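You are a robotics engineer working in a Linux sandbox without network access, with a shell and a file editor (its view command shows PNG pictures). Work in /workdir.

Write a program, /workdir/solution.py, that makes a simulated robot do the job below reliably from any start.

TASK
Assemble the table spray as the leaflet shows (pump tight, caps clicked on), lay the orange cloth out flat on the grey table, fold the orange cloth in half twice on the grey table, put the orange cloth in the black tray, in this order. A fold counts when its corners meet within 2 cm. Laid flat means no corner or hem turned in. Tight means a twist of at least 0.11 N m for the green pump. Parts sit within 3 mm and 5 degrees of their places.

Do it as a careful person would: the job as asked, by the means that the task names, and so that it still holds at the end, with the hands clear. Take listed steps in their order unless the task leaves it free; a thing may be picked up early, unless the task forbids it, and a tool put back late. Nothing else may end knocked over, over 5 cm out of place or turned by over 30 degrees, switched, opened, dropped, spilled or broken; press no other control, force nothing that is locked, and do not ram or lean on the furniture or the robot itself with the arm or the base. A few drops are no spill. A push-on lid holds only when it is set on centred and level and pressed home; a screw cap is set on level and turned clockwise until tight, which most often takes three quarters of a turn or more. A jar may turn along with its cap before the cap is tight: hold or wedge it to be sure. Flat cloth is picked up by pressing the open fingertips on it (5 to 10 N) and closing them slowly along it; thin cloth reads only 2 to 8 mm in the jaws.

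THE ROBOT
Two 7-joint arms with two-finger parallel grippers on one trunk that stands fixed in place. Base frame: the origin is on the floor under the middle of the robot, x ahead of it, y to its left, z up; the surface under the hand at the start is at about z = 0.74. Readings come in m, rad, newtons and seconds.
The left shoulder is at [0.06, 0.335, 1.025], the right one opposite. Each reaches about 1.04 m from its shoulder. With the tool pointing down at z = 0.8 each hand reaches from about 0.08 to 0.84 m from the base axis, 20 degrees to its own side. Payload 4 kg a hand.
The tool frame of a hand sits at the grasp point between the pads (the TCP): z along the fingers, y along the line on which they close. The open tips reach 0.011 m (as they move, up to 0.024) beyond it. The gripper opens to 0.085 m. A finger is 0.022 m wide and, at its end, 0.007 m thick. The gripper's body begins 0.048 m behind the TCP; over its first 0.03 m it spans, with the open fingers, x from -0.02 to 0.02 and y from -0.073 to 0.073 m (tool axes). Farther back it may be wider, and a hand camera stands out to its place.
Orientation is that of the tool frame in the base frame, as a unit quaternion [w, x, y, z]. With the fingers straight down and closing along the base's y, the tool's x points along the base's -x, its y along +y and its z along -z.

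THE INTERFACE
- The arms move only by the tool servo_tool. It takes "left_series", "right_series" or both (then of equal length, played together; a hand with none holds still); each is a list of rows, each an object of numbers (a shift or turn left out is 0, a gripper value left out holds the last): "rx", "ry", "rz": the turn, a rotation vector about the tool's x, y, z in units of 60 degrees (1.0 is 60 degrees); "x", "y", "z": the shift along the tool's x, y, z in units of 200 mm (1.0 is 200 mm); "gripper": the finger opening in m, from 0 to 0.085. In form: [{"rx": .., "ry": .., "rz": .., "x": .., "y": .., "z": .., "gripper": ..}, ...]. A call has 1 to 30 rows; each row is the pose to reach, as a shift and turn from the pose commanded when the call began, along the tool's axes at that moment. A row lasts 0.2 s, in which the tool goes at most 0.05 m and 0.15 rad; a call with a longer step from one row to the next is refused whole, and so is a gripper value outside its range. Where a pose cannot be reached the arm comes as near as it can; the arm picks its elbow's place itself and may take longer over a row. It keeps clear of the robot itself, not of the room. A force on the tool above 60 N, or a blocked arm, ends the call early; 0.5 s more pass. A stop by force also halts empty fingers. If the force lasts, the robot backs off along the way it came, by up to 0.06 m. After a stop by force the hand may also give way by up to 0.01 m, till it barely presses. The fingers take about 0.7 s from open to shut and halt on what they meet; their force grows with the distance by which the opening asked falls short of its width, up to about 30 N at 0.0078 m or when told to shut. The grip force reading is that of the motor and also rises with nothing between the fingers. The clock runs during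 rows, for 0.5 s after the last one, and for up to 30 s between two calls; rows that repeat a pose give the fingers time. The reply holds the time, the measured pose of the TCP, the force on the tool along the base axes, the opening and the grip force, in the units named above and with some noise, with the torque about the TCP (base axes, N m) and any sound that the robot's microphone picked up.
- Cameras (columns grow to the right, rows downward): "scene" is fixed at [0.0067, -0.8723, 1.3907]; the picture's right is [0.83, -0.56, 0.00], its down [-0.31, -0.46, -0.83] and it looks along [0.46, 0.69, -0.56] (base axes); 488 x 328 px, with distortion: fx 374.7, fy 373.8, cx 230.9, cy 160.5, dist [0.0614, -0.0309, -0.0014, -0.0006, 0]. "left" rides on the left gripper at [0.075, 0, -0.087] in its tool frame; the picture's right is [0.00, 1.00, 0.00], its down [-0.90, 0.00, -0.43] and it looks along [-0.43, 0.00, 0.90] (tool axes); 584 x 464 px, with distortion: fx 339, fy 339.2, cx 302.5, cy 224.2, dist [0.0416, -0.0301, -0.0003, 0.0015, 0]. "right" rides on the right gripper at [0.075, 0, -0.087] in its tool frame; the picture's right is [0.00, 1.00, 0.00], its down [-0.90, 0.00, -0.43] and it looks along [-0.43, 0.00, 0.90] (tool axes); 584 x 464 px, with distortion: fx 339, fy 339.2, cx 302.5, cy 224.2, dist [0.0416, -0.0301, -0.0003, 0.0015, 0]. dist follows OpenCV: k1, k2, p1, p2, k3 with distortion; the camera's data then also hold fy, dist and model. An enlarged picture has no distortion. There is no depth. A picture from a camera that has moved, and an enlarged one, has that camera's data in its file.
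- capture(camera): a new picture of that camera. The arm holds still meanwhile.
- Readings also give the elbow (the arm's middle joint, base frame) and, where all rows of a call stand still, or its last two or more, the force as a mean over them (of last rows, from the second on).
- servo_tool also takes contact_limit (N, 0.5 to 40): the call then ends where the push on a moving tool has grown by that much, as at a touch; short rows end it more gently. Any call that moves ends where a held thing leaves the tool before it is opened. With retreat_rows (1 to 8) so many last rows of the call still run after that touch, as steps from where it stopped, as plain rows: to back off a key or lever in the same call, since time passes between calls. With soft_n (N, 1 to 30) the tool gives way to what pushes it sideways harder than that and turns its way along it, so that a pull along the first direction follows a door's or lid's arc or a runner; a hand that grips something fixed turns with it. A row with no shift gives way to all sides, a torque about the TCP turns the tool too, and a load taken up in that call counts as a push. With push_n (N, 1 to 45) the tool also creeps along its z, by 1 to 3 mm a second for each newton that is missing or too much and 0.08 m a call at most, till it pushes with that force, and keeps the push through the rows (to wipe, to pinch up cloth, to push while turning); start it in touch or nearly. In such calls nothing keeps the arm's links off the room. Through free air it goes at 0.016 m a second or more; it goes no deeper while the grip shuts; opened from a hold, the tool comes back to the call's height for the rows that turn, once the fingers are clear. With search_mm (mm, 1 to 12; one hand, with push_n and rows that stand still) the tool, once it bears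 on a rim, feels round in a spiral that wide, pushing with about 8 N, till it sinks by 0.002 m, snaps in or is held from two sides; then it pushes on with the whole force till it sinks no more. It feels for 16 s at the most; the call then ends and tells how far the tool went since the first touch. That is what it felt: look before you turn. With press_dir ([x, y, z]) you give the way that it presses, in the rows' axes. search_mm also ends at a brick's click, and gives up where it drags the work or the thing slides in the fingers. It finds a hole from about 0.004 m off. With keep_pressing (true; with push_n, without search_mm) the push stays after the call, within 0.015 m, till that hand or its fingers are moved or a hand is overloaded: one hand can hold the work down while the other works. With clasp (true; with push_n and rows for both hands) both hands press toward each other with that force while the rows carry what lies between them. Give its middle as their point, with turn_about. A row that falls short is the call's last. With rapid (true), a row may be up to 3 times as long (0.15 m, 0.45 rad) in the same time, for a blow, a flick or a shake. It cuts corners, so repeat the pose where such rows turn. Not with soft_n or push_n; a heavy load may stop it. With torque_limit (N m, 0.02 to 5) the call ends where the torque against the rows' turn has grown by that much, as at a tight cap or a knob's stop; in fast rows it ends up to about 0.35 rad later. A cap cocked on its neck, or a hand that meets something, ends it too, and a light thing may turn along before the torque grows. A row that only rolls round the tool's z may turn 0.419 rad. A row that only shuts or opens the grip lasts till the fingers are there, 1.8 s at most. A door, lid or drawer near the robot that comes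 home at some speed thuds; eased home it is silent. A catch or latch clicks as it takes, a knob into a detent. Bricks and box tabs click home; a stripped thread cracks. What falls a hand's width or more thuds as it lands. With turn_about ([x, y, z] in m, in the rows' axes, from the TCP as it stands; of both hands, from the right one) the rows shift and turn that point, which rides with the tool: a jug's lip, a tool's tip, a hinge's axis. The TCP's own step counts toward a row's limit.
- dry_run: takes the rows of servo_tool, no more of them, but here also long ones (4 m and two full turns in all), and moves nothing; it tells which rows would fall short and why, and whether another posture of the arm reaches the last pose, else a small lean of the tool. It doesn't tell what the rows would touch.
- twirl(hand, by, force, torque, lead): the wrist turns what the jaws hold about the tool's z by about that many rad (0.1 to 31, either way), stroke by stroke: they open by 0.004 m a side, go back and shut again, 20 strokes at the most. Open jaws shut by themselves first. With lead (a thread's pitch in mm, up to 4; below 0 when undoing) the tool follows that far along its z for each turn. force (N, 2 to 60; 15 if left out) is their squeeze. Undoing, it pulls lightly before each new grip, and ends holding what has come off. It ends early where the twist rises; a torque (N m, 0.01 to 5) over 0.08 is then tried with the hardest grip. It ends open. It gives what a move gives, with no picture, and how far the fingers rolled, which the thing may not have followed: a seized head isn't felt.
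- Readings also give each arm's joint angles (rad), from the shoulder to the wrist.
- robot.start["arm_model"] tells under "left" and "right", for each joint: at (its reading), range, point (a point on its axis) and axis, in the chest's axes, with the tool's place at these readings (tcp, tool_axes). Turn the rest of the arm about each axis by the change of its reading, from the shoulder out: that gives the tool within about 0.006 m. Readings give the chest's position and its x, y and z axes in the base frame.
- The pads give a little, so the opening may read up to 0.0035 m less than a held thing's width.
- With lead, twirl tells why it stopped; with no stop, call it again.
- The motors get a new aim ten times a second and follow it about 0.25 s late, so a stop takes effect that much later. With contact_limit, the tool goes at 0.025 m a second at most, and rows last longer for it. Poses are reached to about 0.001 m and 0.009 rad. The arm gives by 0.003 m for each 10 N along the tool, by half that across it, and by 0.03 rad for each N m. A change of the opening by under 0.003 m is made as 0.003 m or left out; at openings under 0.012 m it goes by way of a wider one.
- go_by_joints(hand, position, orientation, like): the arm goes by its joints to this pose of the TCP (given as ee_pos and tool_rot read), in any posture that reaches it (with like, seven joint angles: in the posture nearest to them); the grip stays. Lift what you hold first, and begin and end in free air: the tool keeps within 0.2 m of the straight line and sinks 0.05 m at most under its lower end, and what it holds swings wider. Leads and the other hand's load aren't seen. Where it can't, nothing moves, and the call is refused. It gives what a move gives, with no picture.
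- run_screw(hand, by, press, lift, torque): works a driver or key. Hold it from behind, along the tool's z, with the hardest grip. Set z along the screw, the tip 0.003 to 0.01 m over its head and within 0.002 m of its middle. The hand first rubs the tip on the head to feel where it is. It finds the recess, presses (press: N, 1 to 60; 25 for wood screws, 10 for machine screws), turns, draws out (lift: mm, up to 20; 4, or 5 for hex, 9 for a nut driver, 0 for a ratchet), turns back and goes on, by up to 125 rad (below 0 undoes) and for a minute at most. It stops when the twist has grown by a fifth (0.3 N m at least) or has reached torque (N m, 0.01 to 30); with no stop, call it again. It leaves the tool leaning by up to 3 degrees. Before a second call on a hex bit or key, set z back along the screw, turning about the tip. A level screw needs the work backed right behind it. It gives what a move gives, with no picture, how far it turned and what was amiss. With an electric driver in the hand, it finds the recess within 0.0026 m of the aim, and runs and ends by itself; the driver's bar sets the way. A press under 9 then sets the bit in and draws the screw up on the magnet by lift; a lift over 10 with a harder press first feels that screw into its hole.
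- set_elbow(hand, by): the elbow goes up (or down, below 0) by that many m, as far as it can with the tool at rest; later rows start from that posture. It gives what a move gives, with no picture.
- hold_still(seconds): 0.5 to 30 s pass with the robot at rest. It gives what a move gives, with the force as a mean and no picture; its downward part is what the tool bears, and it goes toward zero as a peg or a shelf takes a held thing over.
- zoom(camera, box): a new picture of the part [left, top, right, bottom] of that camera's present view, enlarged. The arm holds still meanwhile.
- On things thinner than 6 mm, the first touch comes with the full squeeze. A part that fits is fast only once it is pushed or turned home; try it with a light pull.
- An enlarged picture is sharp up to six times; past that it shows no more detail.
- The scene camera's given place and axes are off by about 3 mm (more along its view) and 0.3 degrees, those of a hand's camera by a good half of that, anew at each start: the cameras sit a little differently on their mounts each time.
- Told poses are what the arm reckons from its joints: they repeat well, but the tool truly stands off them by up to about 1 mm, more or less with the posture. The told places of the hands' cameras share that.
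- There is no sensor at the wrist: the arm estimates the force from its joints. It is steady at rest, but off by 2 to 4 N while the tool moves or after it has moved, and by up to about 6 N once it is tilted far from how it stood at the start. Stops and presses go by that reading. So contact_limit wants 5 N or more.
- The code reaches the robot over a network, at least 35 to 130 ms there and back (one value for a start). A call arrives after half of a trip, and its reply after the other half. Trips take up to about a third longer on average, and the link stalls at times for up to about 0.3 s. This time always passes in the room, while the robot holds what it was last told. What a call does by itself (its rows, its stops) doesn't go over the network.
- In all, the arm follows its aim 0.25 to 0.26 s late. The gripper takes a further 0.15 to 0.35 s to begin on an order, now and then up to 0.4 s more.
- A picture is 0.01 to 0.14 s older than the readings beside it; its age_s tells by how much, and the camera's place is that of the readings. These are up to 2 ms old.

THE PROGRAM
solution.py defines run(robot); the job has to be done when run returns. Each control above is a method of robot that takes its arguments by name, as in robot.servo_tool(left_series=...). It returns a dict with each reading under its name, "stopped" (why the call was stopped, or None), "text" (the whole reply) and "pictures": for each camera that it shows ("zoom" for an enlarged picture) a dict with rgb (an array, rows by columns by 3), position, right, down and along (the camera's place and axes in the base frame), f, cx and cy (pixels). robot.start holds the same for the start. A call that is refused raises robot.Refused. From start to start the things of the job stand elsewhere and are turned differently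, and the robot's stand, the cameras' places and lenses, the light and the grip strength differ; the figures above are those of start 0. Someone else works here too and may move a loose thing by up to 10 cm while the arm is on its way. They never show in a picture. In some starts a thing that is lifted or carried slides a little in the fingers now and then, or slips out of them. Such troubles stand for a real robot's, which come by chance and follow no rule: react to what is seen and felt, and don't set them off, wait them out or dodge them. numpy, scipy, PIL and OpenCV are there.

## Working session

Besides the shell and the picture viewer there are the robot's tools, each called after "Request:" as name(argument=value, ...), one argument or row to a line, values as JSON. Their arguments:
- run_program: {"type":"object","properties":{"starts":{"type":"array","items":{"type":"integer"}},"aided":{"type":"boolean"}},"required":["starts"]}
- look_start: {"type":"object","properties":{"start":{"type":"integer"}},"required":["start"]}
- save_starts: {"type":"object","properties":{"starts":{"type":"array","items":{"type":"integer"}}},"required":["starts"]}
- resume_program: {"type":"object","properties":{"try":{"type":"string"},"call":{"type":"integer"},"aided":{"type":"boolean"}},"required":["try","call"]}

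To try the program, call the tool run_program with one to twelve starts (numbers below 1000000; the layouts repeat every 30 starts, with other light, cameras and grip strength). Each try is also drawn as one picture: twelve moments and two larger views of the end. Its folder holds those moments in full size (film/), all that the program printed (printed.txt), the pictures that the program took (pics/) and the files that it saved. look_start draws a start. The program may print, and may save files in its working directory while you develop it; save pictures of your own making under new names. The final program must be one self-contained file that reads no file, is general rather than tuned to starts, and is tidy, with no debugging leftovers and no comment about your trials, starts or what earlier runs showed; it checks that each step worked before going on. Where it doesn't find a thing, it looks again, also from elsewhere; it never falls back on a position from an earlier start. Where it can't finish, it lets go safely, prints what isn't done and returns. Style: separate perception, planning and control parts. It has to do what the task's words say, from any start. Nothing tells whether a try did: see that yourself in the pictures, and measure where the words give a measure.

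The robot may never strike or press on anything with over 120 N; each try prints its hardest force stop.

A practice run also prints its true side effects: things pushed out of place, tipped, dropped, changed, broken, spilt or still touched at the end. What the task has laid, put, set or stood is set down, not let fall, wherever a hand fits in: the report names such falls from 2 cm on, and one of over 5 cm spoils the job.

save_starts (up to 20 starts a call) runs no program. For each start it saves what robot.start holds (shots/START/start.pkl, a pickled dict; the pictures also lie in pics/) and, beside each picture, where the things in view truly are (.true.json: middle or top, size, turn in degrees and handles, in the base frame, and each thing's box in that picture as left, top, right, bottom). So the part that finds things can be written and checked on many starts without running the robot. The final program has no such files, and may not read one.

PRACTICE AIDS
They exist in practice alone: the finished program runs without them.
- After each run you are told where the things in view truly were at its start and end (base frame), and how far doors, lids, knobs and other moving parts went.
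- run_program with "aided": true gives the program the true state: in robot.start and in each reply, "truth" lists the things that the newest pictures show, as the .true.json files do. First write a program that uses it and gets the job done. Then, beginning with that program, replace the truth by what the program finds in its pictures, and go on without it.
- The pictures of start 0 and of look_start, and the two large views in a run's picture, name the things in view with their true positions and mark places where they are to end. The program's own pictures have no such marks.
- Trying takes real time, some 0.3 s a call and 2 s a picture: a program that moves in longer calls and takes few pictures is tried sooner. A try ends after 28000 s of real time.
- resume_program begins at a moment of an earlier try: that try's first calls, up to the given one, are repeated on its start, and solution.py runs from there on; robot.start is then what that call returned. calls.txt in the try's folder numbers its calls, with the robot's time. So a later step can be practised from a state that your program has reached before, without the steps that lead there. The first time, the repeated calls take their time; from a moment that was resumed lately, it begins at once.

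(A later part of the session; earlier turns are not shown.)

```bash
cd /workdir; for d in runs/063_*; do echo "== $d"; grep -E "ROUND|F1|STACK|TUG" $d/log.txt 2>/dev/null | cut -c1-190; done | head -130
```

```text
== runs/063_start152
F1 True true 5
STACK f2 short [33, 1] hid [24, -3]  est 33 true 32 3d 32 [[4,4],[6,0],[1,1],[33,0]] z [1,8,9,13]
TUG f2 A False [30] want [-25, 0] got [0, -1] base [1, 0] all [[0,0],[0,-1],[-1,-1],[0,-1]]
STACK f2 short [32, 0] hid [22, -3]  est 32 true 33 3d 34 [[5,4],[0,0],[6,-1],[33,-1]] z [1,8,8,13]
TUG f2 A True [3] want [-24, 2] got [-21, 4] base [-1, 0] all [[0,0],[1,0],[0,1],[-21,4]]
STACK f2 short [13, 2] hid [-3, -4]  est 13 true 11 3d 14 [[4,4],[5,0],[0,0],[11,2]] z [1,7,9,13]
TUG f2 B True [2] want [-11, 0] got [-5, 1] base [-4, 1] all [[0,0],[-1,-1],[-1,0],[-5,1]]
STACK f2 short [8, 3] hid [-2, -2]  est 9 true 8 3d 12 [[6,5],[6,0],[1,0],[8,4]] z [1,7,8,13]
STACK st short [12, 2] hid [6, 3]  est 12 true 10 3d 15 [[3,4],[8,1],[2,2],[12,4]] z [5,10,11,16]
TUG st B False [30] want [-9, 0] got [0, 0] base [-2, 0] all [[0,0],[0,0],[0,0],[0,0]]
STACK st short [12, 3] hid [4, 1]  est 12 true 10 3d 16 [[2,3],[7,0],[1,1],[11,3]] z [5,10,11,17]
TUG st C True [3] want [-10, -1] got [-3, -1] base [-4, 0] all [[0,0],[0,0],[0,0],[-3,-1]]
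STACK st short [8, 2] hid [-2, 2]  est 8 true 7 3d 14 [[1,4],[7,1],[1,2],[8,3]] z [5,10,11,17]
ROUND 0 True 799.5
F1 True true 16
STACK f2 short [14, -1] hid [9, -6]  est 14 true 20 3d 22 [[8,1],[12,2],[2,15],[16,2]] z [1,4,4,13]
TUG f2 B False [30] want [-9, 3] got [2, -2] base [-1, 1] all [[0,0],[0,0],[1,-2],[2,-2]]
STACK f2 short [13, 0] hid [7, -3]  est 13 true 21 3d 23 [[7,2],[2,15],[11,4],[17,1]] z [1,3,4,13]
TUG f2 C False [31] want [-9, 2] got [0, 0] base [0, 0] all [[0,0],[-1,0],[0,0],[0,0]]
STACK f2 short [14, -1] hid [8, -4]  est 14 true 21 3d 23 [[7,2],[1,14],[11,3],[17,1]] z [1,3,4,13]
TUG f2 B False [30] want [-10, 3] got [2, -2] base [-3, 2] all [[0,0],[2,10],[1,0],[2,-2]]
STACK f2 short [14, 2] hid [0, 0]  est 14 true 30 3d 32 [[2,5],[-2,28],[7,7],[14,3]] z [1,2,4,12]
TUG f2 A True [3] want [-12, 0] got [2, -9] base [-7, 0] all [[0,0],[3,-4],[-1,0],[2,-9]]
STACK f2 short [8, 2] hid [-19, 18]  est 20 true 34 3d 37 [[-3,13],[-3,32],[1,15],[11,1]] z [1,3,4,16]
ROUND 1 False 1301.4
F1 True true 5
STACK f2 short [9, 3] hid [-3, -8]  est 9 true 14 3d 19 [[3,-1],[6,-1],[-2,0],[11,4]] z [1,5,9,18]
STACK st short [11, 4] hid [5, 5]  est 12 true 13 3d 19 [[1,-1],[3,0],[0,2],[13,4]] z [5,9,13,19]
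TUG st C True [4] want [-8, -2] got [-5, -4] base [-8, 0] all [[0,0],[1,-1],[1,-1],[-5,-4]]
STACK st short [6, 1] hid [-3, 2]  est 6 true 7 3d 13 [[0,0],[3,0],[0,2],[7,2]] z [5,9,13,16]
ROUND 2 True 1675.7
== runs/063_start154
F1 True true 9
STACK f2 short [16, 3] hid [19, -7]  est 19 true 22 3d 22 [[15,4],[-1,7],[19,-2],[18,4]] z [1,6,6,15]
TUG f2 A False [30] want [-8, -1] got [1, 0] base [0, -1] all [[0,0],[0,1],[1,0],[1,0]]
STACK f2 short [18, 4] hid [20, -7]  est 20 true 23 3d 23 [[16,3],[-1,8],[20,-2],[20,4]] z [1,6,6,15]
TUG f2 C True [4] want [-10, -2] got [-5, -2] base [-3, 0] all [[0,0],[1,0],[0,1],[-5,-2]]
STACK f2 short [12, 2] hid [10, -7]  est 12 true 22 3d 22 [[15,4],[19,-1],[-1,8],[14,2]] z [1,5,6,15]
TUG f2 A False [30] want [-7, 0] got [-1, 1] base [0, 0] all [[0,0],[0,0],[-1,0],[-1,1]]
STACK f2 short [12, 2] hid [10, -7]  est 12 true 23 3d 23 [[15,4],[19,0],[-2,8],[13,3]] z [1,5,6,15]
TUG f2 A True [3] want [-7, 0] got [4, -2] base [-3, 1] all [[0,0],[-1,0],[4,0],[4,-2]]
STACK f2 short [14, 0] hid [0, -7]  est 14 true 19 3d 19 [[11,4],[14,-1],[-2,9],[13,1]] z [1,5,7,15]
STACK st short [15, 1] hid [11, 2]  est 15 true 18 3d 19 [[4,9],[14,5],[-2,12],[13,5]] z [5,8,12,20]
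TUG st B False [30] want [-10, 1] got [2, -1] base [0, 0] all [[0,0],[0,-1],[0,0],[2,-1]]
STACK st short [16, 1] hid [12, 3]  est 16 true 20 3d 21 [[4,10],[15,5],[-2,13],[16,5]] z [5,8,12,20]
TUG st A True [3] want [-10, 1] got [1, 1] base [-2, -1] all [[0,0],[0,1],[2,1],[1,1]]
STACK st short [17, 2] hid [1, 1]  est 17 true 18 3d 19 [[3,8],[13,4],[-2,12],[15,5]] z [5,8,12,18]
TUG st A True [2] want [-15, 0] got [-5, 2] base [6, -1] all [[0,0],[0,0],[-1,0],[-5,2]]
STACK st short [12, 2] hid [-4, -1]  est 12 true 18 3d 18 [[3,7],[14,3],[-2,11],[11,5]] z [5,8,12,18]
TUG st B True [4] want [-10, 0] got [0, 0] base [-1, 0] all [[0,0],[0,0],[0,0],[0,0]]
STACK st short [13, 2] hid [-1, -3]  est 13 true 18 3d 18 [[3,6],[13,2],[-2,10],[11,4]] z [5,8,12,18]
ROUND 0 True 1317.8
== runs/063_start157
F1 False true 20
ROUND 0 False 467.1
F1 False true 23
ROUND 1 False 919.1
F1 True true 8
STACK f2 short [4, 2] hid [0, -4]  est 4 true 18 3d 18 [[-2,11],[12,0],[14,4],[3,2]] z [1,1,4,13]
STACK st short [6, 3] hid [7, -2]  est 8 true 16 3d 16 [[-3,10],[10,1],[11,5],[3,2]] z [5,5,8,16]
ROUND 2 True 1242.9
== runs/063_start158
F1 True true 5
STACK f2 short [13, 1] hid [0, -5]  est 13 true 16 3d 18 [[1,2],[6,1],[-4,6],[11,0]] z [1,4,7,15]
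TUG f2 A False [30] want [-11, 1] got [2, -1] base [-2, 1] all [[0,0],[-1,0],[0,-1],[2,-1]]
STACK f2 short [15, 2] hid [1, -5]  est 15 true 18 3d 21 [[1,3],[5,2],[-4,6],[13,1]] z [1,4,6,16]
TUG f2 B True [2] want [-13, 0] got [-8, 3] base [-8, 1] all [[0,0],[1,0],[2,2],[-8,3]]
STACK f2 short [6, 1] hid [-10, -6]  est 6 true 10 3d 15 [[-1,1],[4,1],[-4,6],[3,1]] z [1,4,6,15]
STACK st short [11, 2] hid [-7, -4]  est 11 true 10 3d 17 [[-3,0],[0,-2],[-1,2],[7,0]] z [5,8,11,18]
TUG st B False [30] want [-9, 0] got [1, 1] base [-1, -1] all [[0,0],[0,0],[0,0],[1,1]]
STACK st short [10, 3] hid [-7, -3]  est 10 true 11 3d 17 [[-2,-1],[1,-2],[-1,2],[8,1]] z [5,8,11,18]
ROUND 0 True 610.3
F1 True true 3
STACK f2 short [13, 7] hid [5, -13]  est 15 true 15 3d 16 [[4,0],[5,-2],[-4,4],[11,7]] z [1,4,4,10]
TUG f2 A True [2] want [-11, -5] got [0, -13] base [-2, -1] all [[0,0],[0,1],[0,-2],[0,-13]]
STACK f2 short [13, 2] hid [4, 4]  est 13 true 17 3d 17 [[6,8],[6,7],[-2,9],[12,1]] z [1,4,5,9]
TUG f2 A False [30] want [-11, -1] got [-2, 3] base [-1, 0] all [[0,0],[0,0],[0,0],[-2,3]]
STACK f2 short [9, 1] hid [2, -2]  est 9 true 13 3d 14 [[5,4],[5,3],[-3,5],[10,0]] z [1,4,4,9]
STACK st short [11, 1] hid [-4, 7]  est 13 true 16 3d 17 [[-3,8],[0,5],[-3,7],[10,-1]] z [5,7,9,13]
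TUG st A False [30] want [-9, 2] got [5, -2] base [-1, 0] all [[0,0],[0,0],[4,0],[5,-2]]
STACK st short [14, 2] hid [-3, 9]  est 16 true 21 3d 23 [[-3,9],[1,6],[1,8],[15,-1]] z [5,7,9,13]
TUG st A True [5] want [-12, 2] got [0, 0] base [-8, 1] all [[0,0],[1,0],[9,-6],[0,0]]
STACK st short [17, 4] hid [-11, 11]  est 20 true 21 3d 23 [[-3,10],[1,8],[11,3],[16,0]] z [5,8,10,14]
TUG st A False [30] want [-15, 1] got [-1, 0] base [6, -2] all [[0,0],[-1,0],[-2,1],[-1,0]]
STACK st short [16, 3] hid [-10, 17]  est 24 true 21 3d 22 [[-2,13],[1,10],[9,6],[15,2]] z [5,7,10,13]
TUG st B False [30] want [-14, 5] got [0, -2] base [-1, 0] all [[0,0],[1,0],[0,0],[0,-2]]
STACK None 22
ROUND 1 False 1169.5
F1 True true 16
STACK f2 short [12, 4] hid [-3, -6]  est 13 true 17 3d 23 [[8,13],[-2,0],[9,3],[1,2]] z [1,12,19,20]
TUG f2 B False [31] want [-10, -2] got [-2, -1] base [-1, 0] all [[0,0],[-2,0],[-2,-1],[-1,0]]
STACK f2 short [11, 2] hid [-7, -7]  est 11 true 18 3d 22 [[8,13],[-4,0],[8,2],[1,2]] z [1,12,17,18]
TUG f2 A True [3] want [-9, 0] got [4, -3] base [-6, 2] all [[0,0],[0,1],[4,-3],[0,0]]
STACK f2 short [15, 1] hid [-8, -7]  est 15 true 18 3d 23 [[8,13],[-4,1],[13,0],[1,2]] z [1,11,17,20]
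TUG f2 C False [30] want [-13, 1] got [2, -1] base [2, -1] all [[0,0],[0,0],[2,-1],[0,0]]
STACK f2 short [15, 2] hid [-6, -5]  est 15 true 18 3d 23 [[9,14],[-3,1],[15,-1],[2,2]] z [1,11,17,20]
TUG f2 C False [30] want [-13, 0] got [0, 0] base [-1, 0] all [[0,0],[1,-1],[0,0],[1,0]]
STACK f2 short [14, 2] hid [-6, -5]  est 14 true 18 3d 23 [[8,14],[-3,0],[14,-1],[2,2]] z [1,11,18,20]
STACK st short [25, -2] hid [11, 6]  est 26 true 32 3d 36 [[-5,7],[-4,5],[25,-5],[10,2]] z [5,12,20,21]
TUG st C True [3] want [-19, 5] got [13, -2] base [-3, -2] all [[0,0],[1,0],[13,-2],[1,0]]
STACK st short [36, 0] hid [-5, 1]  est 36 true 45 3d 46 [[-5,3],[-4,2],[38,-9],[11,0]] z [5,12,13,21]
TUG st C True [2] want [-34, 3] got [-23, -2] base [-14, 3] all [[0,0],[-1,0],[-23,-2],[-4,-2]]
STACK st short [21, 2] hid [-4, 20]  est 29 true 25 3d 28 [[-1,13],[-1,11],[19,0],[11,8]] z [5,10,18,19]
TUG st C True [4] want [-19, 5] got [6, 0] base [0, -1] all [[0,0],[-1,1],[6,0],[-1,1]]
STACK st short [25, -1] hid [-8, 12]  est 28 true 30 3d 32 [[-1,9],[-2,7],[26,-4],[10,4]] z [5,11,14,18]
TUG st C False [30] want [-23, 6] got [-10, 2] base [0, -2] all [[0,0],[1,-1],[-10,2],[0,1]]
STACK st short [16, 4] hid [-9, 20]  est 26 true 20 3d 24 [[-2,13],[-2,11],[8,9],[14,2]] z [5,10,18,19]
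ROUND 2 False 1791.3
== runs/063_start159
F1 True true 4
STACK f2 short [10, 3] hid [8, 0]  est 10 true 10 3d 15 [[4,2],[3,-1],[2,-1],[10,4]] z [1,6,10,15]
STACK st short [10, 0] hid [-6, -8]  est 10 true 12 3d 18 [[-2,1],[-4,1],[-2,1],[8,1]] z [5,10,14,19]
ROUND 0 True 542.4
F1 True true 2
STACK f2 short [12, 7] hid [12, -6]  est 14 true 13 3d 18 [[8,2],[8,-1],[-1,7],[12,8]] z [1,6,9,17]
TUG f2 B True [5] want [-6, -5] got [-4, -4] base [-8, -1] all [[0,0],[0,1],[3,-2],[-4,-4]]
STACK f2 short [4, 2] hid [-3, -1]  est 4 true 8 3d 13 [[3,2],[3,0],[-3,5],[3,4]] z [1,5,8,14]
STACK st short [16, 2] hid [0, -1]  est 16 true 21 3d 23 [[-1,8],[18,3],[8,3],[17,3]] z [6,9,13,19]
TUG st C True [5] want [-14, -1] got [-1, -4] base [-14, 3] all [[0,0],[-1,-2],[-3,-1],[-1,-4]]
STACK st short [16, 4] hid [-6, 5]  est 17 true 20 3d 25 [[-1,11],[18,6],[6,6],[17,4]] z [6,9,13,20]
TUG st C False [30] want [-14, -2] got [1, 0] base [0, 0] all [[0,0],[-1,0],[-1,1],[1,0]]
STACK st short [18, 3] hid [-7, 6]  est 19 true 21 3d 25 [[-1,12],[17,7],[5,7],[19,4]] z [6,9,13,18]
TUG st C True [3] want [-16, -1] got [-6, -4] base [-13, 4] all [[0,0],[-4,-2],[-4,-1],[-6,-4]]
STACK st short [16, 3] hid [-12, 12]  est 20 true 18 3d 22 [[1,15],[15,9],[3,9],[15,5]] z [5,9,13,18]
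TUG st B True [3] want [-14, 2] got [-13, 5] base [-1, 1] all [[0,0],[-9,0],[-1,0],[-13,5]]
STACK None 8
ROUND 1 False 1121.3
F1 True true 10
STACK f2 short [17, 2] hid [15, 0]  est 17 true 20 3d 20 [[6,7],[-1,7],[14,1],[18,3]] z [3,9,9,13]
```

```bash
cd /workdir; for d in runs/063_*; do echo "== $d"; grep -E "ROUND|F1|STACK|TUG" $d/log.txt 2>/dev/null | cut -c1-190; done | tail -n +131 | sed 's/ all .*//' | grep -v "False \[3[01]\]"
```

```text
TUG f2 A True [3] want [-10, 0] got [-6, -1] base [-4, 1]
STACK f2 short [13, 2] hid [7, 0]  est 13 true 16 3d 16 [[6,8],[14,1],[-1,7],[13,2]] z [1,7,8,10]
TUG f2 A True [5] want [-10, 0] got [-7, 0] base [-3, 0]
STACK f2 short [6, 0] hid [1, 4]  est 7 true 15 3d 15 [[7,9],[13,2],[0,8],[6,2]] z [1,6,7,9]
STACK st short [10, 1] hid [-2, -4]  est 10 true 15 3d 15 [[1,6],[14,2],[0,6],[10,2]] z [6,11,12,13]
ROUND 2 True 1697.5
== runs/063_start161
F1 False true 266
ROUND 0 False 592.1
F1 True true 16
STACK f2 short [16, 2] hid [15, 6]  est 17 true 27 3d 33 [[5,5],[-2,20],[16,1],[21,6]] z [1,1,9,20]
STACK f2 short [19, 2] hid [14, 8]  est 21 true 31 3d 32 [[5,5],[-2,21],[21,1],[22,7]] z [1,1,2,16]
STACK f2 short [22, 3] hid [10, 12]  est 25 true 37 3d 37 [[3,7],[-3,23],[26,1],[24,6]] z [1,1,2,15]
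STACK f2 short [18, 2] hid [5, 7]  est 19 true 31 3d 32 [[2,5],[18,0],[-3,23],[20,5]] z [1,1,2,16]
STACK f2 short [14, 3] hid [5, 13]  est 19 true 31 3d 31 [[2,7],[16,0],[-3,24],[17,5]] z [1,1,2,15]
STACK st short [20, 1] hid [16, 15]  est 25 true 31 3d 34 [[4,6],[22,-1],[0,20],[25,2]] z [5,5,6,19]
STACK st short [18, 1] hid [8, 15]  est 24 true 32 3d 34 [[3,5],[21,-2],[-1,20],[23,0]] z [5,5,6,19]
STACK st short [17, 1] hid [8, 17]  est 24 true 32 3d 34 [[3,7],[21,-2],[0,21],[22,1]] z [5,5,6,18]
STACK st short [18, 0] hid [10, 17]  est 25 true 33 3d 35 [[3,6],[20,-2],[-1,21],[23,-1]] z [5,5,6,19]
STACK st short [17, 0] hid [10, 17]  est 24 true 32 3d 34 [[3,6],[19,-2],[0,21],[23,0]] z [5,5,6,19]
ROUND 1 False 1192.2
F1 True true 9
STACK f2 short [16, 0] hid [9, 5]  est 17 true 20 3d 20 [[0,7],[5,4],[16,1],[0,12]] z [1,8,11,13]
STACK f2 short [12, 0] hid [-2, 9]  est 15 true 17 3d 19 [[-5,8],[2,5],[11,2],[-1,8]] z [1,9,10,14]
STACK f2 short [13, 1] hid [-1, 11]  est 17 true 17 3d 20 [[-4,9],[1,7],[11,2],[-1,10]] z [1,9,11,14]
TUG f2 A True [5] want [-11, 5] got [-4, 2] base [-7, 3]
STACK f2 short [8, 0] hid [-9, 4]  est 9 true 13 3d 17 [[-4,6],[0,4],[1,5],[7,1]] z [1,8,11,12]
STACK st short [13, 0] hid [1, 4]  est 14 true 15 3d 19 [[-1,3],[6,1],[13,-1],[2,5]] z [5,12,16,17]
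STACK st short [15, 0] hid [1, 5]  est 16 true 18 3d 21 [[-2,4],[6,3],[15,-1],[2,6]] z [5,12,16,16]
STACK st short [15, 2] hid [-1, 8]  est 17 true 18 3d 21 [[-2,5],[6,2],[15,-1],[6,6]] z [5,13,16,16]
STACK st short [14, 0] hid [-2, 7]  est 16 true 19 3d 22 [[-2,5],[6,3],[16,-1],[7,6]] z [5,12,16,16]
STACK st short [15, 0] hid [-1, 6]  est 16 true 19 3d 21 [[-2,5],[5,2],[15,-2],[7,5]] z [5,12,14,16]
ROUND 2 True 1792.4
== runs/063_start163
F1 True true 13
STACK f2 short [11, 2] hid [1, -7]  est 11 true 16 3d 18 [[-1,0],[-3,13],[1,11],[10,3]] z [2,7,14,14]
TUG f2 C True [2] want [-9, 0] got [2, -6] base [-5, 2]
STACK f2 short [14, 1] hid [-1, 3]  est 14 true 21 3d 22 [[-1,5],[-2,18],[3,12],[12,2]] z [2,7,11,11]
STACK f2 short [14, 2] hid [-2, 4]  est 15 true 20 3d 20 [[-1,5],[-2,18],[3,14],[11,4]] z [1,7,11,11]
STACK f2 short [15, 1] hid [-6, 7]  est 17 true 21 3d 21 [[-1,5],[-2,18],[13,4],[2,14]] z [1,7,10,11]
TUG f2 A True [4] want [-13, 2] got [-1, -1] base [-18, 6]
STACK f2 short [15, 2] hid [-4, 5]  est 16 true 21 3d 21 [[-1,5],[-3,18],[-1,13],[13,4]] z [1,6,11,11]
STACK st short [19, 3] hid [9, 16]  est 25 true 25 3d 25 [[-2,7],[0,20],[6,12],[18,2]] z [6,12,15,15]
TUG st A True [4] want [-14, 4] got [-5, 1] base [-10, 5]
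STACK st short [14, 4] hid [0, 14]  est 19 true 20 3d 20 [[-1,7],[0,19],[5,12],[13,4]] z [6,12,15,15]
TUG st B True [4] want [-12, 2] got [-5, 2] base [-10, 2]
STACK st short [9, 3] hid [-1, 6]  est 11 true 16 3d 17 [[-2,3],[0,15],[5,7],[8,2]] z [6,11,15,17]
ROUND 0 True 864.5
F1 False true 10
ROUND 1 False 1290.6
== runs/063_start166
F1 False true 18
ROUND 0 False 851.4
F1 True true 12
STACK f2 short [18, -1] hid [7, -3]  est 18 true 19 3d 20 [[0,11],[-1,9],[8,4],[17,3]] z [1,3,3,8]
TUG f2 B True [3] want [-15, 3] got [-8, 0] base [-5, 2]
STACK f2 short [8, 0] hid [-5, -6]  est 8 true 13 3d 15 [[-1,10],[-1,7],[8,3],[9,1]] z [1,3,4,8]
STACK st short [15, 0] hid [2, -4]  est 15 true 18 3d 20 [[0,5],[4,4],[8,0],[17,0]] z [5,8,8,12]
TUG st B True [3] want [-13, 2] got [-7, 0] base [-11, 1]
STACK st short [7, 0] hid [-8, -5]  est 7 true 12 3d 13 [[0,4],[3,3],[7,-1],[10,0]] z [5,8,8,11]
ROUND 1 True 1304.7
== runs/063_start168
F1 True true 4
STACK f2 short [7, 10] hid [10, 0]  est 14 true 10 3d 18 [[12,4],[11,1],[8,8],[2,1]] z [1,4,13,16]
STACK f2 short [6, 8] hid [9, 1]  est 12 true 11 3d 17 [[11,4],[11,1],[6,7],[1,0]] z [1,4,13,14]
TUG f2 A True [3] want [-2, -6] got [-2, -6] base [0, -1]
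STACK f2 short [6, 2] hid [3, 3]  est 7 true 12 3d 15 [[10,4],[10,1],[-1,0],[4,1]] z [1,4,11,13]
STACK st short [15, 1] hid [10, 14]  est 20 true 15 3d 16 [[7,10],[11,7],[2,6],[16,1]] z [6,8,16,17]
STACK st short [12, 0] hid [4, 12]  est 17 true 14 3d 16 [[6,9],[8,5],[0,6],[13,0]] z [6,8,15,17]
STACK st short [11, 2] hid [2, 12]  est 16 true 13 3d 16 [[4,8],[8,5],[-1,5],[10,0]] z [6,8,15,18]
STACK st short [12, 1] hid [6, 15]  est 19 true 13 3d 15 [[8,10],[10,6],[0,7],[12,1]] z [6,9,15,18]
STACK st short [12, 1] hid [7, 15]  est 19 true 15 3d 17 [[7,10],[11,6],[-1,7],[12,0]] z [6,8,14,18]
ROUND 0 True 933.7
F1 True true 12
STACK f2 short [21, 12] hid [15, -3]  est 24 true 23 3d 23 [[9,11],[11,-1],[1,-2],[17,15]] z [1,1,8,12]
TUG f2 C True [3] want [-14, -10] got [-8, -12] base [-3, -1]
STACK f2 short [11, 1] hid [10, -1]  est 11 true 15 3d 15 [[9,10],[10,-2],[0,-2],[9,1]] z [1,1,2,8]
TUG f2 A True [4] want [-6, 1] got [-2, -1] base [0, 0]
STACK f2 short [11, 1] hid [2, -1]  est 11 true 16 3d 16 [[9,10],[0,-3],[10,-2],[7,0]] z [1,1,1,8]
TUG f2 A True [3] want [-9, 1] got [-1, -1] base [0, 0]
STACK f2 short [7, 1] hid [2, -1]  est 7 true 16 3d 16 [[8,11],[10,-1],[0,-3],[5,0]] z [1,1,2,8]
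STACK st short [13, 1] hid [8, 8]  est 15 true 19 3d 20 [[4,15],[11,3],[2,1],[14,-1]] z [5,5,7,13]
TUG st A True [3] want [-9, 3] got [-7, 3] base [-4, 1]
STACK st short [8, 0] hid [-1, 1]  est 8 true 15 3d 15 [[4,12],[12,0],[2,-2],[7,-1]] z [5,5,6,12]
ROUND 1 True 1377.9
== runs/063_start171
F1 True true 6
STACK f2 short [17, 1] hid [23, -11]  est 23 true 24 3d 26 [[16,2],[20,-2],[0,10],[21,4]] z [1,2,12,21]
TUG f2 C True [3] want [-9, 1] got [-8, 0] base [-3, 1]
STACK f2 short [11, 2] hid [10, -5]  est 11 true 22 3d 24 [[16,3],[18,-1],[0,10],[13,6]] z [1,2,11,17]
STACK st short [14, 3] hid [28, 3]  est 28 true 23 3d 25 [[19,-1],[21,-5],[2,7],[16,2]] z [5,6,16,22]
TUG st A False [29] want [-6, -1] got [0, 1] base [-1, 0]
STACK st short [14, 3] hid [27, 2]  est 27 true 24 3d 26 [[20,-2],[22,-5],[2,7],[17,2]] z [5,6,17,23]
STACK st short [13, 4] hid [20, 4]  est 20 true 23 3d 25 [[18,0],[20,-4],[1,9],[15,3]] z [5,6,16,20]
ROUND 0 False 620.6
F1 False true 23
ROUND 1 False 858.4
F1 True true 12
STACK f2 short [21, 0] hid [14, -6]  est 21 true 23 3d 23 [[8,2],[11,8],[1,10],[22,2]] z [1,6,12,14]
TUG f2 C True [3] want [-14, 1] got [-10, 2] base [-4, 1]
STACK f2 short [11, 1] hid [0, -8]  est 11 true 12 3d 15 [[7,2],[10,8],[1,8],[11,3]] z [1,5,11,15]
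STACK f2 short [9, 0] hid [0, -6]  est 9 true 12 3d 14 [[7,2],[10,8],[0,8],[10,3]] z [1,5,11,15]
STACK st short [12, 2] hid [4, -1]  est 12 true 14 3d 18 [[1,-3],[9,4],[1,6],[13,0]] z [5,10,14,19]
STACK st short [9, 2] hid [-8, -1]  est 9 true 10 3d 16 [[-1,-1],[7,5],[2,7],[9,0]] z [5,10,14,18]
ROUND 2 True 1517.3
== runs/063_start173
F1 True true 3
STACK f2 short [8, 6] hid [-4, -9]  est 10 true 14 3d 19 [[-1,1],[-2,-3],[-1,2],[9,6]] z [5,9,11,20]
STACK st short [14, 5] hid [6, -5]  est 15 true 17 3d 21 [[1,1],[0,-2],[1,4],[16,4]] z [9,12,15,24]
STACK st short [14, 5] hid [6, -4]  est 15 true 17 3d 21 [[1,1],[0,-2],[1,4],[16,5]] z [9,12,15,23]
STACK st short [15, 4] hid [6, -4]  est 16 true 17 3d 21 [[1,1],[0,-1],[1,4],[16,5]] z [9,12,15,23]
STACK st short [15, 5] hid [7, -4]  est 16 true 17 3d 21 [[1,0],[1,-2],[2,4],[17,4]] z [9,12,15,23]
STACK st short [15, 4] hid [7, -4]  est 16 true 17 3d 21 [[1,0],[0,-2],[1,4],[16,4]] z [9,12,15,23]
ROUND 0 True 764.1
F1 True true 8
STACK f2 short [9, 6] hid [9, -6]  est 11 true 9 3d 17 [[12,0],[10,-3],[7,5],[3,0]] z [1,6,14,15]
STACK st short [12, 4] hid [7, 1]  est 13 true 10 3d 15 [[3,-1],[2,-2],[11,4],[3,0]] z [5,10,17,20]
STACK st short [13, 4] hid [8, 1]  est 14 true 10 3d 16 [[3,-1],[3,-2],[12,2],[3,0]] z [5,10,18,20]
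STACK st short [12, 4] hid [8, 1]  est 13 true 10 3d 16 [[3,-1],[2,-2],[12,2],[3,0]] z [5,10,18,20]
STACK st short [12, 4] hid [8, 1]  est 13 true 10 3d 16 [[3,0],[2,-2],[12,2],[3,1]] z [5,10,18,20]
STACK st short [12, 4] hid [7, 1]  est 13 true 10 3d 16 [[3,0],[2,-2],[12,2],[3,1]] z [5,10,18,20]
ROUND 1 True 1250.2
== runs/063_start179
F1 True true 8
STACK f2 short [17, 0] hid [18, -8]  est 18 true 19 3d 19 [[16,1],[19,5],[1,7],[18,0]] z [1,4,6,10]
TUG f2 A True [3] want [-9, 2] got [-3, 3] base [-4, 0]
STACK f2 short [12, 1] hid [8, -9]  est 12 true 19 3d 19 [[16,0],[0,8],[19,6],[15,2]] z [1,4,4,5]
TUG f2 A True [3] want [-8, 1] got [0, 0] base [-4, 1]
STACK f2 short [11, 2] hid [5, -5]  est 11 true 20 3d 20 [[16,3],[-1,10],[19,7],[15,4]] z [1,3,4,4]
TUG f2 A True [3] want [-8, 0] got [-3, -1] base [-3, 0]
STACK f2 short [9, 1] hid [5, -1]  est 9 true 19 3d 19 [[17,3],[0,11],[19,9],[13,4]] z [1,4,4,6]
STACK st short [13, 1] hid [10, 0]  est 13 true 17 3d 17 [[11,3],[18,9],[14,4],[1,11]] z [5,8,8,10]
TUG st B True [4] want [-8, 1] got [-3, 0] base [-10, 1]
STACK st short [10, 3] hid [2, -1]  est 10 true 15 3d 15 [[9,3],[1,11],[16,9],[9,4]] z [5,8,8,8]
ROUND 0 True 814.7
F1 True true 5
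STACK f2 short [16, 8] hid [17, -9]  est 19 true 16 3d 16 [[13,4],[12,-2],[16,7],[2,-1]] z [2,4,11,13]
TUG f2 A True [3] want [-8, -6] got [-1, -8] base [-4, 1]
STACK f2 short [14, 2] hid [8, -7]  est 14 true 14 3d 16 [[13,5],[12,-1],[1,0],[15,0]] z [1,3,10,12]
TUG f2 A True [3] want [-10, 0] got [1, -2] base [-5, 1]
STACK f2 short [14, 1] hid [8, -2]  est 14 true 15 3d 16 [[13,7],[11,1],[1,1],[16,1]] z [1,3,10,11]
TUG f2 B True [4] want [-10, 1] got [-3, 1] base [-3, 0]
STACK f2 short [13, 1] hid [6, -5]  est 13 true 13 3d 15 [[13,5],[13,-1],[2,-1],[14,-1]] z [1,3,8,11]
TUG f2 C True [3] want [-10, 1] got [11, -8] base [-1, -1]
STACK f2 short [21, 4] hid [2, 18]  est 28 true 25 3d 26 [[14,15],[13,9],[2,11],[25,1]] z [1,3,8,10]
ROUND 1 False 1214.8
F1 False true 21
ROUND 2 False 1531.7
F1 True true 9
STACK f2 short [17, 2] hid [24, -5]  est 24 true 19 3d 21 [[17,-1],[17,5],[3,9],[21,4]] z [1,9,13,20]
TUG f2 A True [3] want [-9, 0] got [-4, -3] base [-6, 1]
STACK f2 short [13, 3] hid [12, 4]  est 14 true 17 3d 19 [[16,2],[16,6],[2,12],[17,4]] z [1,6,10,17]
TUG f2 A True [3] want [-7, -1] got [0, -1] base [-3, 1]
STACK f2 short [12, 2] hid [7, 5]  est 13 true 18 3d 20 [[15,4],[15,8],[1,14],[16,5]] z [1,6,9,19]
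TUG f2 C True [2] want [-8, 0] got [-1, -2] base [-2, -1]
STACK f2 short [12, 3] hid [9, 5]  est 13 true 19 3d 21 [[15,7],[15,11],[1,17],[15,5]] z [1,5,9,18]
TUG f2 B True [5] want [-7, -1] got [1, -1] base [-8, -2]
STACK f2 short [4, 1] hid [-6, 7]  est 8 true 12 3d 22 [[7,7],[7,10],[1,13],[8,4]] z [1,6,8,23]
STACK st short [16, 2] hid [1, 11]  est 19 true 20 3d 26 [[1,11],[17,12],[6,13],[18,3]] z [5,9,12,21]
TUG st A True [5] want [-14, 2] got [2, -1] base [-16, 4]
STACK st short [17, 4] hid [-9, 11]  est 20 true 22 3d 28 [[0,11],[15,12],[10,12],[20,5]] z [5,10,13,22]
STACK st short [15, 3] hid [-9, 11]  est 18 true 20 3d 25 [[0,11],[16,12],[9,11],[18,4]] z [5,9,12,20]
STACK st short [16, 1] hid [-10, 10]  est 19 true 19 3d 24 [[0,11],[16,11],[7,12],[17,3]] z [5,9,12,19]
TUG st C True [5] want [-14, 4] got [8, -4] base [-15, 5]
STACK st short [23, -1] hid [-10, 10]  est 25 true 28 3d 32 [[-1,10],[15,11],[14,9],[26,-1]] z [5,10,12,19]
ROUND 3 False 2222.8
```

```bash
cd /workdir; cat src/32_plan_cloth.py
```

```text
# ======================================================================================
# Planning: the cloth
# ======================================================================================

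HEM_PINCH, RIDGE_PINCH, TOP_PINCH = 0.04, 0.055, 0.03     # the openings from which the pads close
ANY_CLOTH, ONE_LAYER, ALL_LAYERS = (0.0007, 0.03), (0.0007, 0.0055), (0.0032, 0.03)     # what the shut jaws then read
HOLD_SPAN = 0.272                                 # between two hands that hold the ends of an edge
LAY_STROKE, RIDGE_STROKE = 0.32, 0.184            # how far the hands go while they lay the cloth down
RIDGE_HANG = 0.125                                # the length of the halves below the fingertips that hold a ridge


@dataclass(frozen=True)
class Pinch:
    """Where the pads close on the cloth: square to the line along, which points to the other hand."""
    xy: np.ndarray
    along: np.ndarray

    @property
    def yaws(self):
        return bearing(self.along), bearing(self.along) + 180.0


def fingertips(xy, height, yaw, lean=(0.0, 0.0), opening=0.0):
    return Pose(np.zeros(3), yaw, np.array(lean, float)).placing([0, 0, tip_reach(opening)], at(xy, height))


def stroke(end, way, length, hanging, yaw, tilt=np.zeros(2), lean=0.0):
    """Poses that lay a hanging cloth down: its hem just touches and is drawn along, and the rest follows it."""
    marks = ((length, hanging + 0.04, lean), (length, hanging + 0.02, lean), (length - 0.045, hanging - 0.016, lean),
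             (0.028, 0.022, 0.0), (0.0, 0.012, 0.0))
    return [fingertips(end - way * back, height, yaw, tilt - way * lean) for back, height, lean in marks]


def lay_stroke(mat, y, yaw, tilt, hanging=0.27):
    return stroke(np.array([mat.end, y]), AHEAD, LAY_STROKE, hanging, yaw, tilt, 15.0)


def keeps_wound(side, first, last):
    """Whether the wrist can make the turn from one pose to the other without going round the other way."""
    return abs(wrist_roll(side, last) - wrist_roll(side, first) - (last.yaw - first.yaw)) < 120


def route_fitness(side, route, opening, solids):
    ways_up = [overhead(side, pose, 0.5) for pose in (route[0], route[-1])]
    margin = min([fitness(side, route, opening, solids)] + [clearance(pose, opening, solids) for pose in ways_up])
    return margin - (0.0 if keeps_wound(side, route[0], route[-1]) else 1.0)


def best_together(choices, opening, solids, enough=AMPLE):
    """Of each hand's possible routes, those that suit the room and each other best, with no more lean than helps."""
    def rate(side, route):
        return min(route_fitness(side, route, opening, solids), enough) - 1e-4 * norm([route[0].lean, route[-1].lean])

    rated = {side: sorted(((rate(side, route), route) for route in routes), key=lambda option: -option[0])[:4]
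             for side, routes in choices.items()}
    if len(rated) == 1:
        return best((score, {side: route}) for side, options in rated.items() for score, route in options)
    return best((min(a, b, pair_gap({"left": left, "right": right}, opening)), {"left": left, "right": right})
                for a, left in rated["left"] for b, right in rated["right"])


def plan_mat(edge, solids):
    """The patch that keeps the cloth and both hands farthest from everything."""
    def rate(mat):
        square = np.array([(x, y) for x in np.linspace(-1, 1, 7) for y in np.linspace(-1, 1, 7)]) * CLOTH_SIDE / 2
        room = min(float(solid.distance(on_table(mat.centre + square, 0.005)).min()) for solid in solids)
        on_top = mat.centre[0] - CLOTH_SIDE / 2 - edge
        hands = min(max(fitness(side, [*lay_stroke(mat, y, yaw, np.zeros(2))[::4],
                                       fingertips([mat.end - 0.23, y], 0.01, yaw, -AHEAD * 6)], HEM_PINCH, solids)
                        for yaw in (90.0, 270.0)) for side, y in hang_places(mat, HOLD_SPAN, "left").items())
        return min(room, on_top, hands + 0.005, 0.02) + 0.1 * (min(room, 0.07) + min(on_top, 0.06) + hands)

    return best((rate(Mat(end, y)), Mat(end, y)) for y in np.arange(-0.3, 0.31, 0.015)
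                for end in np.arange(0.0, 0.14, 0.015) + max(edge + 0.275, 0.17 + LAY_STROKE))[1]


def hem_pinch(cloth, index, way):
    """A pinch on the outline a little onward from index, one pad on the table and one well on the cloth."""
    for offset in np.arange(0.013, 0.04, 0.004):
        place = index + way * round(offset / STEP)
        along = unit(cloth.point(place + way * 12) - cloth.point(place - way * 3))
        inward = left_of(along) * way
        if cloth.depth(cloth.point(place) + inward * HEM_PINCH) > 0.006:
            break
    return Pinch(cloth.point(place) + inward * (HEM_PINCH / 2 - 0.003), along)


def hem_run(cloth, corner, way, corners):
    """How far the hem follows the outline from a corner, and whether it ends at the next corner."""
    bends, count = cloth.bends(0.012), len(cloth.outline)
    for steps in range(8, round(0.33 / STEP)):
        index = (corner + way * steps) % count
        if index in corners:
            return steps * STEP, True
        if not cloth.hem[(index + way * np.arange(4)) % count].any() or bends[index] < -50:
            return steps * STEP, False
    return 0.24, False


def clutter(cloth, pinch):
    """From 0 to 1: how much of other layers' hems shows round a pinch."""
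    return min(1.0, np.count_nonzero(np.linalg.norm(cloth.seams - pinch.xy, axis=1) < 0.03) / 40)


def ways_to_hold(cloth):
    """(worth, two pinches, the length of cloth between them), best first: a whole edge, then a corner and as much
    of its edge as shows, then any two places on the outline."""
    corners, holds = cloth.true_corners(), []
    for corner in corners:
        for way in (1, -1):
            run, closed = hem_run(cloth, corner, way, corners)
            for length in np.arange(run, 0.125, -0.025):
                pair = hem_pinch(cloth, corner, way), hem_pinch(cloth, corner + way * round(length / STEP), -way)
                whole_edge = closed and length == run and run > 0.2
                tuck = 0.0 if closed else max(0.0, length + 0.05 - run)     # where a hem ends, it may be turned under
                worth = (0.3 + min(length, 0.29) + 0.3 * whole_edge - 1.2 * tuck
                         - 0.2 * sum(clutter(cloth, pinch) for pinch in pair))
                holds.append((worth, pair, HOLD_SPAN if whole_edge else min(length - 0.026, HOLD_SPAN)))
    places = sorted({*corners, *range(0, len(cloth.outline), 20)})
    for first in places:
        for second in places:
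            apart = norm(cloth.point(first) - cloth.point(second))
            if 0.13 < apart < 0.26 and 0 < (second - first) % len(cloth.outline) < len(cloth.outline) / 2:
                pair = hem_pinch(cloth, first, 1), hem_pinch(cloth, second, -1)
                hems = cloth.hem[cloth.stretch(first, 0, 0.03)].mean() + cloth.hem[cloth.stretch(second, -0.03, 0)].mean()
                holds.append((0.1 * hems + 0.12 * (first in corners or second in corners) + 0.1 * apart, pair, apart))
    return sorted(holds, key=lambda hold: -hold[0])


def hang_places(mat, span, corner_side):
    """The y of each hand; the one with the corner stays at the mat's side, so that the rest falls onto the mat."""
    middle = mat.y + (HOLD_SPAN - span) / 2 * (1 if corner_side == "left" else -1)
    return {"left": middle + span / 2, "right": middle - span / 2}


@dataclass(frozen=True)
class Lay:
    """Both hands' pinches, their attitudes while the cloth hangs, and the hand that has the corner."""
    pinches: dict
    hangs: dict
    span: float
    corner_side: str


def plan_lay(cloth, mat, solids, chance, stale, failed):
    """The best hold that the hands can take. Places where a pinch has failed are spurned; after stale lays that
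    brought nothing, so is the edge that was just held, and chance has a say."""
    def spurned(pair):
        return (stale > 0 and min(pinch.xy[0] for pinch in pair) > mat.end - 0.06
                or sum(any(norm(pinch.xy - xy) < 0.025 for xy in failed) for pinch in pair) == 2)

    holds = [(worth + 0.08 * stale * chance.random() - 0.5 * spurned(pair), pair, span)
             for worth, pair, span in ways_to_hold(cloth)]
    plans = []
    for worth, pair, span in sorted(holds, key=lambda hold: -hold[0])[:24]:
        if plans and worth < best(plans)[0]:
            break
        for hands in (SIDES, SIDES[::-1]):
            places, choices = hang_places(mat, span, hands[0]), {}
            for side, pinch, other in zip(hands, pair, pair[::-1]):
                inward = -LEFTWARD if side == "left" else LEFTWARD
                turn = nearest_turn(bearing(inward) - bearing(pinch.along), 0.0)
                choices[side] = [[fingertips(pinch.xy, 0.0, yaw, unit(other.xy - pinch.xy) * tilt, HEM_PINCH),
                                  *lay_stroke(mat, places[side], yaw + turn, inward * (12.0 if span < 0.2 else 0.0))[::4]]
                                 for yaw in pinch.yaws for tilt in (0.0, 15.0, -15.0)]
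            score, routes = best_together(choices, HEM_PINCH, solids)
            swing = abs(nearest_turn(bearing(routes["left"][0].p - routes["right"][0].p), 90.0) - 90.0)
            if score > -0.004 and swing < 125:
                plans.append((worth + score - AMPLE - swing * 3e-4,
                              Lay({side: routes[side][0] for side in SIDES}, {side: routes[side][-1] for side in SIDES},
                                  span, hands[0])))
    return best(plans)[1]


def swing_round(held, goals):
    """Routes that raise the cloth and turn the line between the hands, without shortening it much on the way."""
    routes = {side: [] for side in SIDES}
    lines = [poses["left"].p[:2] - poses["right"].p[:2] for poses in (held, goals)]
    angles = nearest_turn(bearing(lines[0]), bearing(lines[1])), bearing(lines[1])
    for share, risen in ((0.0, 0.22), (0.33, 0.58), (0.66, 0.85), (1.0, 1.0)):
        between = {side: held[side].toward(replace(goals[side], yaw=nearest_turn(
            goals[side].yaw, held[side].yaw + angles[1] - angles[0])), share) for side in SIDES}
        middle = (between["left"].p[:2] + between["right"].p[:2]) / 2
        arm = heading(angles[0] + share * (angles[1] - angles[0])) * norm(lines[1]) / 2
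        for side, sign in zip(SIDES, (1, -1)):
            z = held[side].p[2] + risen * (goals[side].p[2] - held[side].p[2])
            routes[side].append(replace(between[side], p=np.r_[middle + sign * arm, z]))
    return routes


def spots_near_corners(cloth, chance):
    """Places a little inside the outline, mostly at corners first: a cloth that hangs from one falls open."""
    corners = chance.permutation(cloth.true_corners()) if chance.random() < 0.8 else []
    rim = [cloth.point(int(index)) for index in (*corners, *chance.permutation(len(cloth.outline))[:20])]
    return [xy + unit(cloth.centre - xy) * 0.042 for xy in rim]


def plan_draw_out(cloth, spots, mat, solids, hanging):
    """The route of one hand that takes the top layer at the first spot that it reaches, and draws it along the mat:
    down the middle if it can, else nearer to its own side."""
    def choices(side, xy, aside):
        y = mat.y + math.copysign(aside, SHOULDER[side][1])
        return {side: [[fingertips(xy, 0.0, yaw, opening=HEM_PINCH), fingertips(xy, hanging - 0.02, yaw),
                        *lay_stroke(mat, y, yaw, np.zeros(2), hanging)] for yaw in np.arange(0.0, 360.0, 45.0)]}

    for xy in (xy for xy in spots if cloth.depth(xy) > 0.015):
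        for aside in (0.0, 0.09):
            margin, routes = best(best_together(choices(side, xy, aside), HEM_PINCH, solids) for side in SIDES)
            if margin > 0:
                return routes
    raise Trouble("the cloth is out of reach")


@dataclass(frozen=True)
class Scoop:
    """How the cloth is taken by an edge: the inner pad presses it down and stays, the outer one comes to it."""
    opening: float
    outside: float                                # how far beyond the edge the outer pad comes down
    lean: float                                   # of the fingers, so that both pads bear
    flap: float = 0.0                             # how far the edge comes to lie beyond the pads, once turned over
    press: float = 8.0
    arc: float = 0.36

    @property
    def bite(self):
        return self.opening - self.outside - 0.004

    def start(self, edge, outward, yaw):
        return fingertips(edge - outward * (self.opening / 2 - self.outside), 0.0, yaw, -outward * self.lean, self.opening)


END_SCOOP = Scoop(opening=0.044, outside=0.004, lean=6.5, flap=0.036)
SPINE_SCOOP = Scoop(opening=0.04, outside=0.006, lean=6.0)


def rectangle(middle, depth, width):
    return middle + np.array([(1, 1), (-1, 1), (-1, -1), (1, -1)]) * (depth / 2, width / 2)


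def plan_first_fold(corners, mat, tray, solids):
    """(margin, routes): both hands pinch up a ridge across the middle, lift the cloth by it and lay it down where
    there is room for all that follows."""
    ends = [side_toward(corners, way)[0] for way in (LEFTWARD, -LEFTWARD)]
    across = unit(ends[0] - ends[1])

    def route(sign, way, spot, twist):
        offset = sign * (norm(ends[0] - ends[1]) / 2 - 0.016)
        first, yaw = np.mean(ends, axis=0) + across * offset - way * 0.0035, bearing(across) + twist
        return [fingertips(first, 0.0, yaw, opening=RIDGE_PINCH), fingertips(first, 0.03, yaw),
                fingertips(first, RIDGE_HANG + 0.04, yaw),
                *stroke(spot + way * 0.055 + LEFTWARD * offset, way, RIDGE_STROKE, RIDGE_HANG, nearest_turn(90.0 + twist, yaw))]

    def rate(way, shift):
        spot, half = mat.centre + AHEAD * shift, CLOTH_SIDE / 2
        margin, routes = best_together({side: [route(sign, way, spot, twist) for twist in (0.0, 180.0)]
                                        for side, sign in zip(SIDES, (1, -1))}, RIDGE_PINCH, solids)
        second = plan_second_fold(rectangle(spot, half, CLOTH_SIDE), solids, END_SCOOP)[0]
        stowing = plan_stow(rectangle(spot + LEFTWARD * half / 2, half, half), -LEFTWARD, tray, solids, SPINE_SCOOP)[0]
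        worth = min(margin, second, stowing, 0.004) + 0.05 * min(margin, second, stowing, 0.02) - 0.01 * abs(shift)
        return worth, (margin, routes)

    return best(rate(way, shift) for way in (AHEAD, -AHEAD) for shift in (0.0, 0.04, -0.04))[1]


def plan_second_fold(corners, solids, scoop):
    """(margin, (outward, routes)): one hand takes the middle of the strip's right end, which faces outward, and
    turns it over in an arch onto the left end."""
    (edge, outward, _), (goal, onward, _) = side_toward(corners, -LEFTWARD), side_toward(corners, LEFTWARD)
    first, last = edge - outward * scoop.bite, goal - onward * scoop.flap
    turn = nearest_turn(bearing(-onward) - bearing(outward), 0.0)

    def route(yaw, lean):
        poses = [scoop.start(edge, outward, yaw)]
        for phase in np.linspace(0.0, math.pi, 11)[1:]:
            share = (1 - math.cos(phase)) / 4 + phase / (2 * math.pi)
            height = scoop.arc * norm(last - first) * math.sin(phase) + 0.014 * share
            poses.append(fingertips(first + (last - first) * share, height, yaw + turn * share,
                                    -outward * (scoop.lean + (lean - scoop.lean) * share)))
        return poses

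    routes = [route(bearing(outward) + twist, lean) for twist in (90.0, -90.0) for lean in (0.0, 6.0, 12.0)]
    margin, chosen = best(best_together({side: routes}, scoop.opening, solids, 0.02) for side in SIDES[::-1])
    return margin, (outward, chosen)


def plan_tug(stack, spine_way, floor, solids, aside):
    """(margin, routes): one hand pinches up the top layer near its corner, and shifts it over the others."""
    along = stack.ways[np.argmax(stack.ways @ spine_way)]
    spot = stack.top_corner + (0.03 + aside) @ stack.ways + 0.005 * along

    def route(yaw):
        return [fingertips(spot, floor + 0.006, yaw, opening=TOP_PINCH), fingertips(spot, floor + 0.018, yaw),
                fingertips(spot + stack.slip, floor + 0.018, yaw), fingertips(spot + stack.slip, floor + 0.014, yaw)]

    for turns in ((90.0, -90.0), (0.0, 180.0)):
        routes = [route(bearing(along) + turn) for turn in turns]
        margin, chosen = best(best_together({side: routes}, TOP_PINCH, solids, 0.01) for side in SIDES[::-1])
        if margin > -0.002:
            break
    return margin, chosen


def plan_stow(corners, spine_way, tray, solids, scoop):
    """(margin, (way, route)) for the right hand, which takes the folded cloth by its spine and draws it over the tray's
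    rim, the rest trailing behind, until it lies in the middle."""
    spine, outward, depth = side_toward(corners, spine_way)

    def rate(way, twist):
        held, end = spine - outward * scoop.bite, tray.xy + way * (depth / 2 - scoop.bite + 0.004)
        yaw = bearing(outward) + twist
        route = [scoop.start(spine, outward, yaw), fingertips(held, 0.03, yaw), fingertips(held + outward * 0.01, 0.07, yaw)]
        route += [fingertips(end - way * back, height, nearest_turn(bearing(way) + twist, yaw))
                  for back, height in ((0.16, 0.07), (0.1, 0.07), (0.05, 0.07), (0.012, 0.02), (0.0, 0.012))]
        opened = route[-1].shifted(np.r_[way * scoop.opening / 2, -0.008])
        margin = min(route_fitness("right", route, 0.0, solids), fitness("right", [route[0], opened], scoop.opening, solids))
        worth = min(margin, 0.004) + 0.002 * way @ unit(tray.xy - spine) - 1e-5 * abs(wrist_roll("right", route[0]))
        return worth, (margin, (way, route))

    ways = [heading(tray.angle + turn) for turn in (0, 90, 180, 270)]
    return best(rate(way, twist) for way in sorted(ways, key=lambda way: -way @ outward)[:2] for twist in (90.0, -90.0))[1]
```

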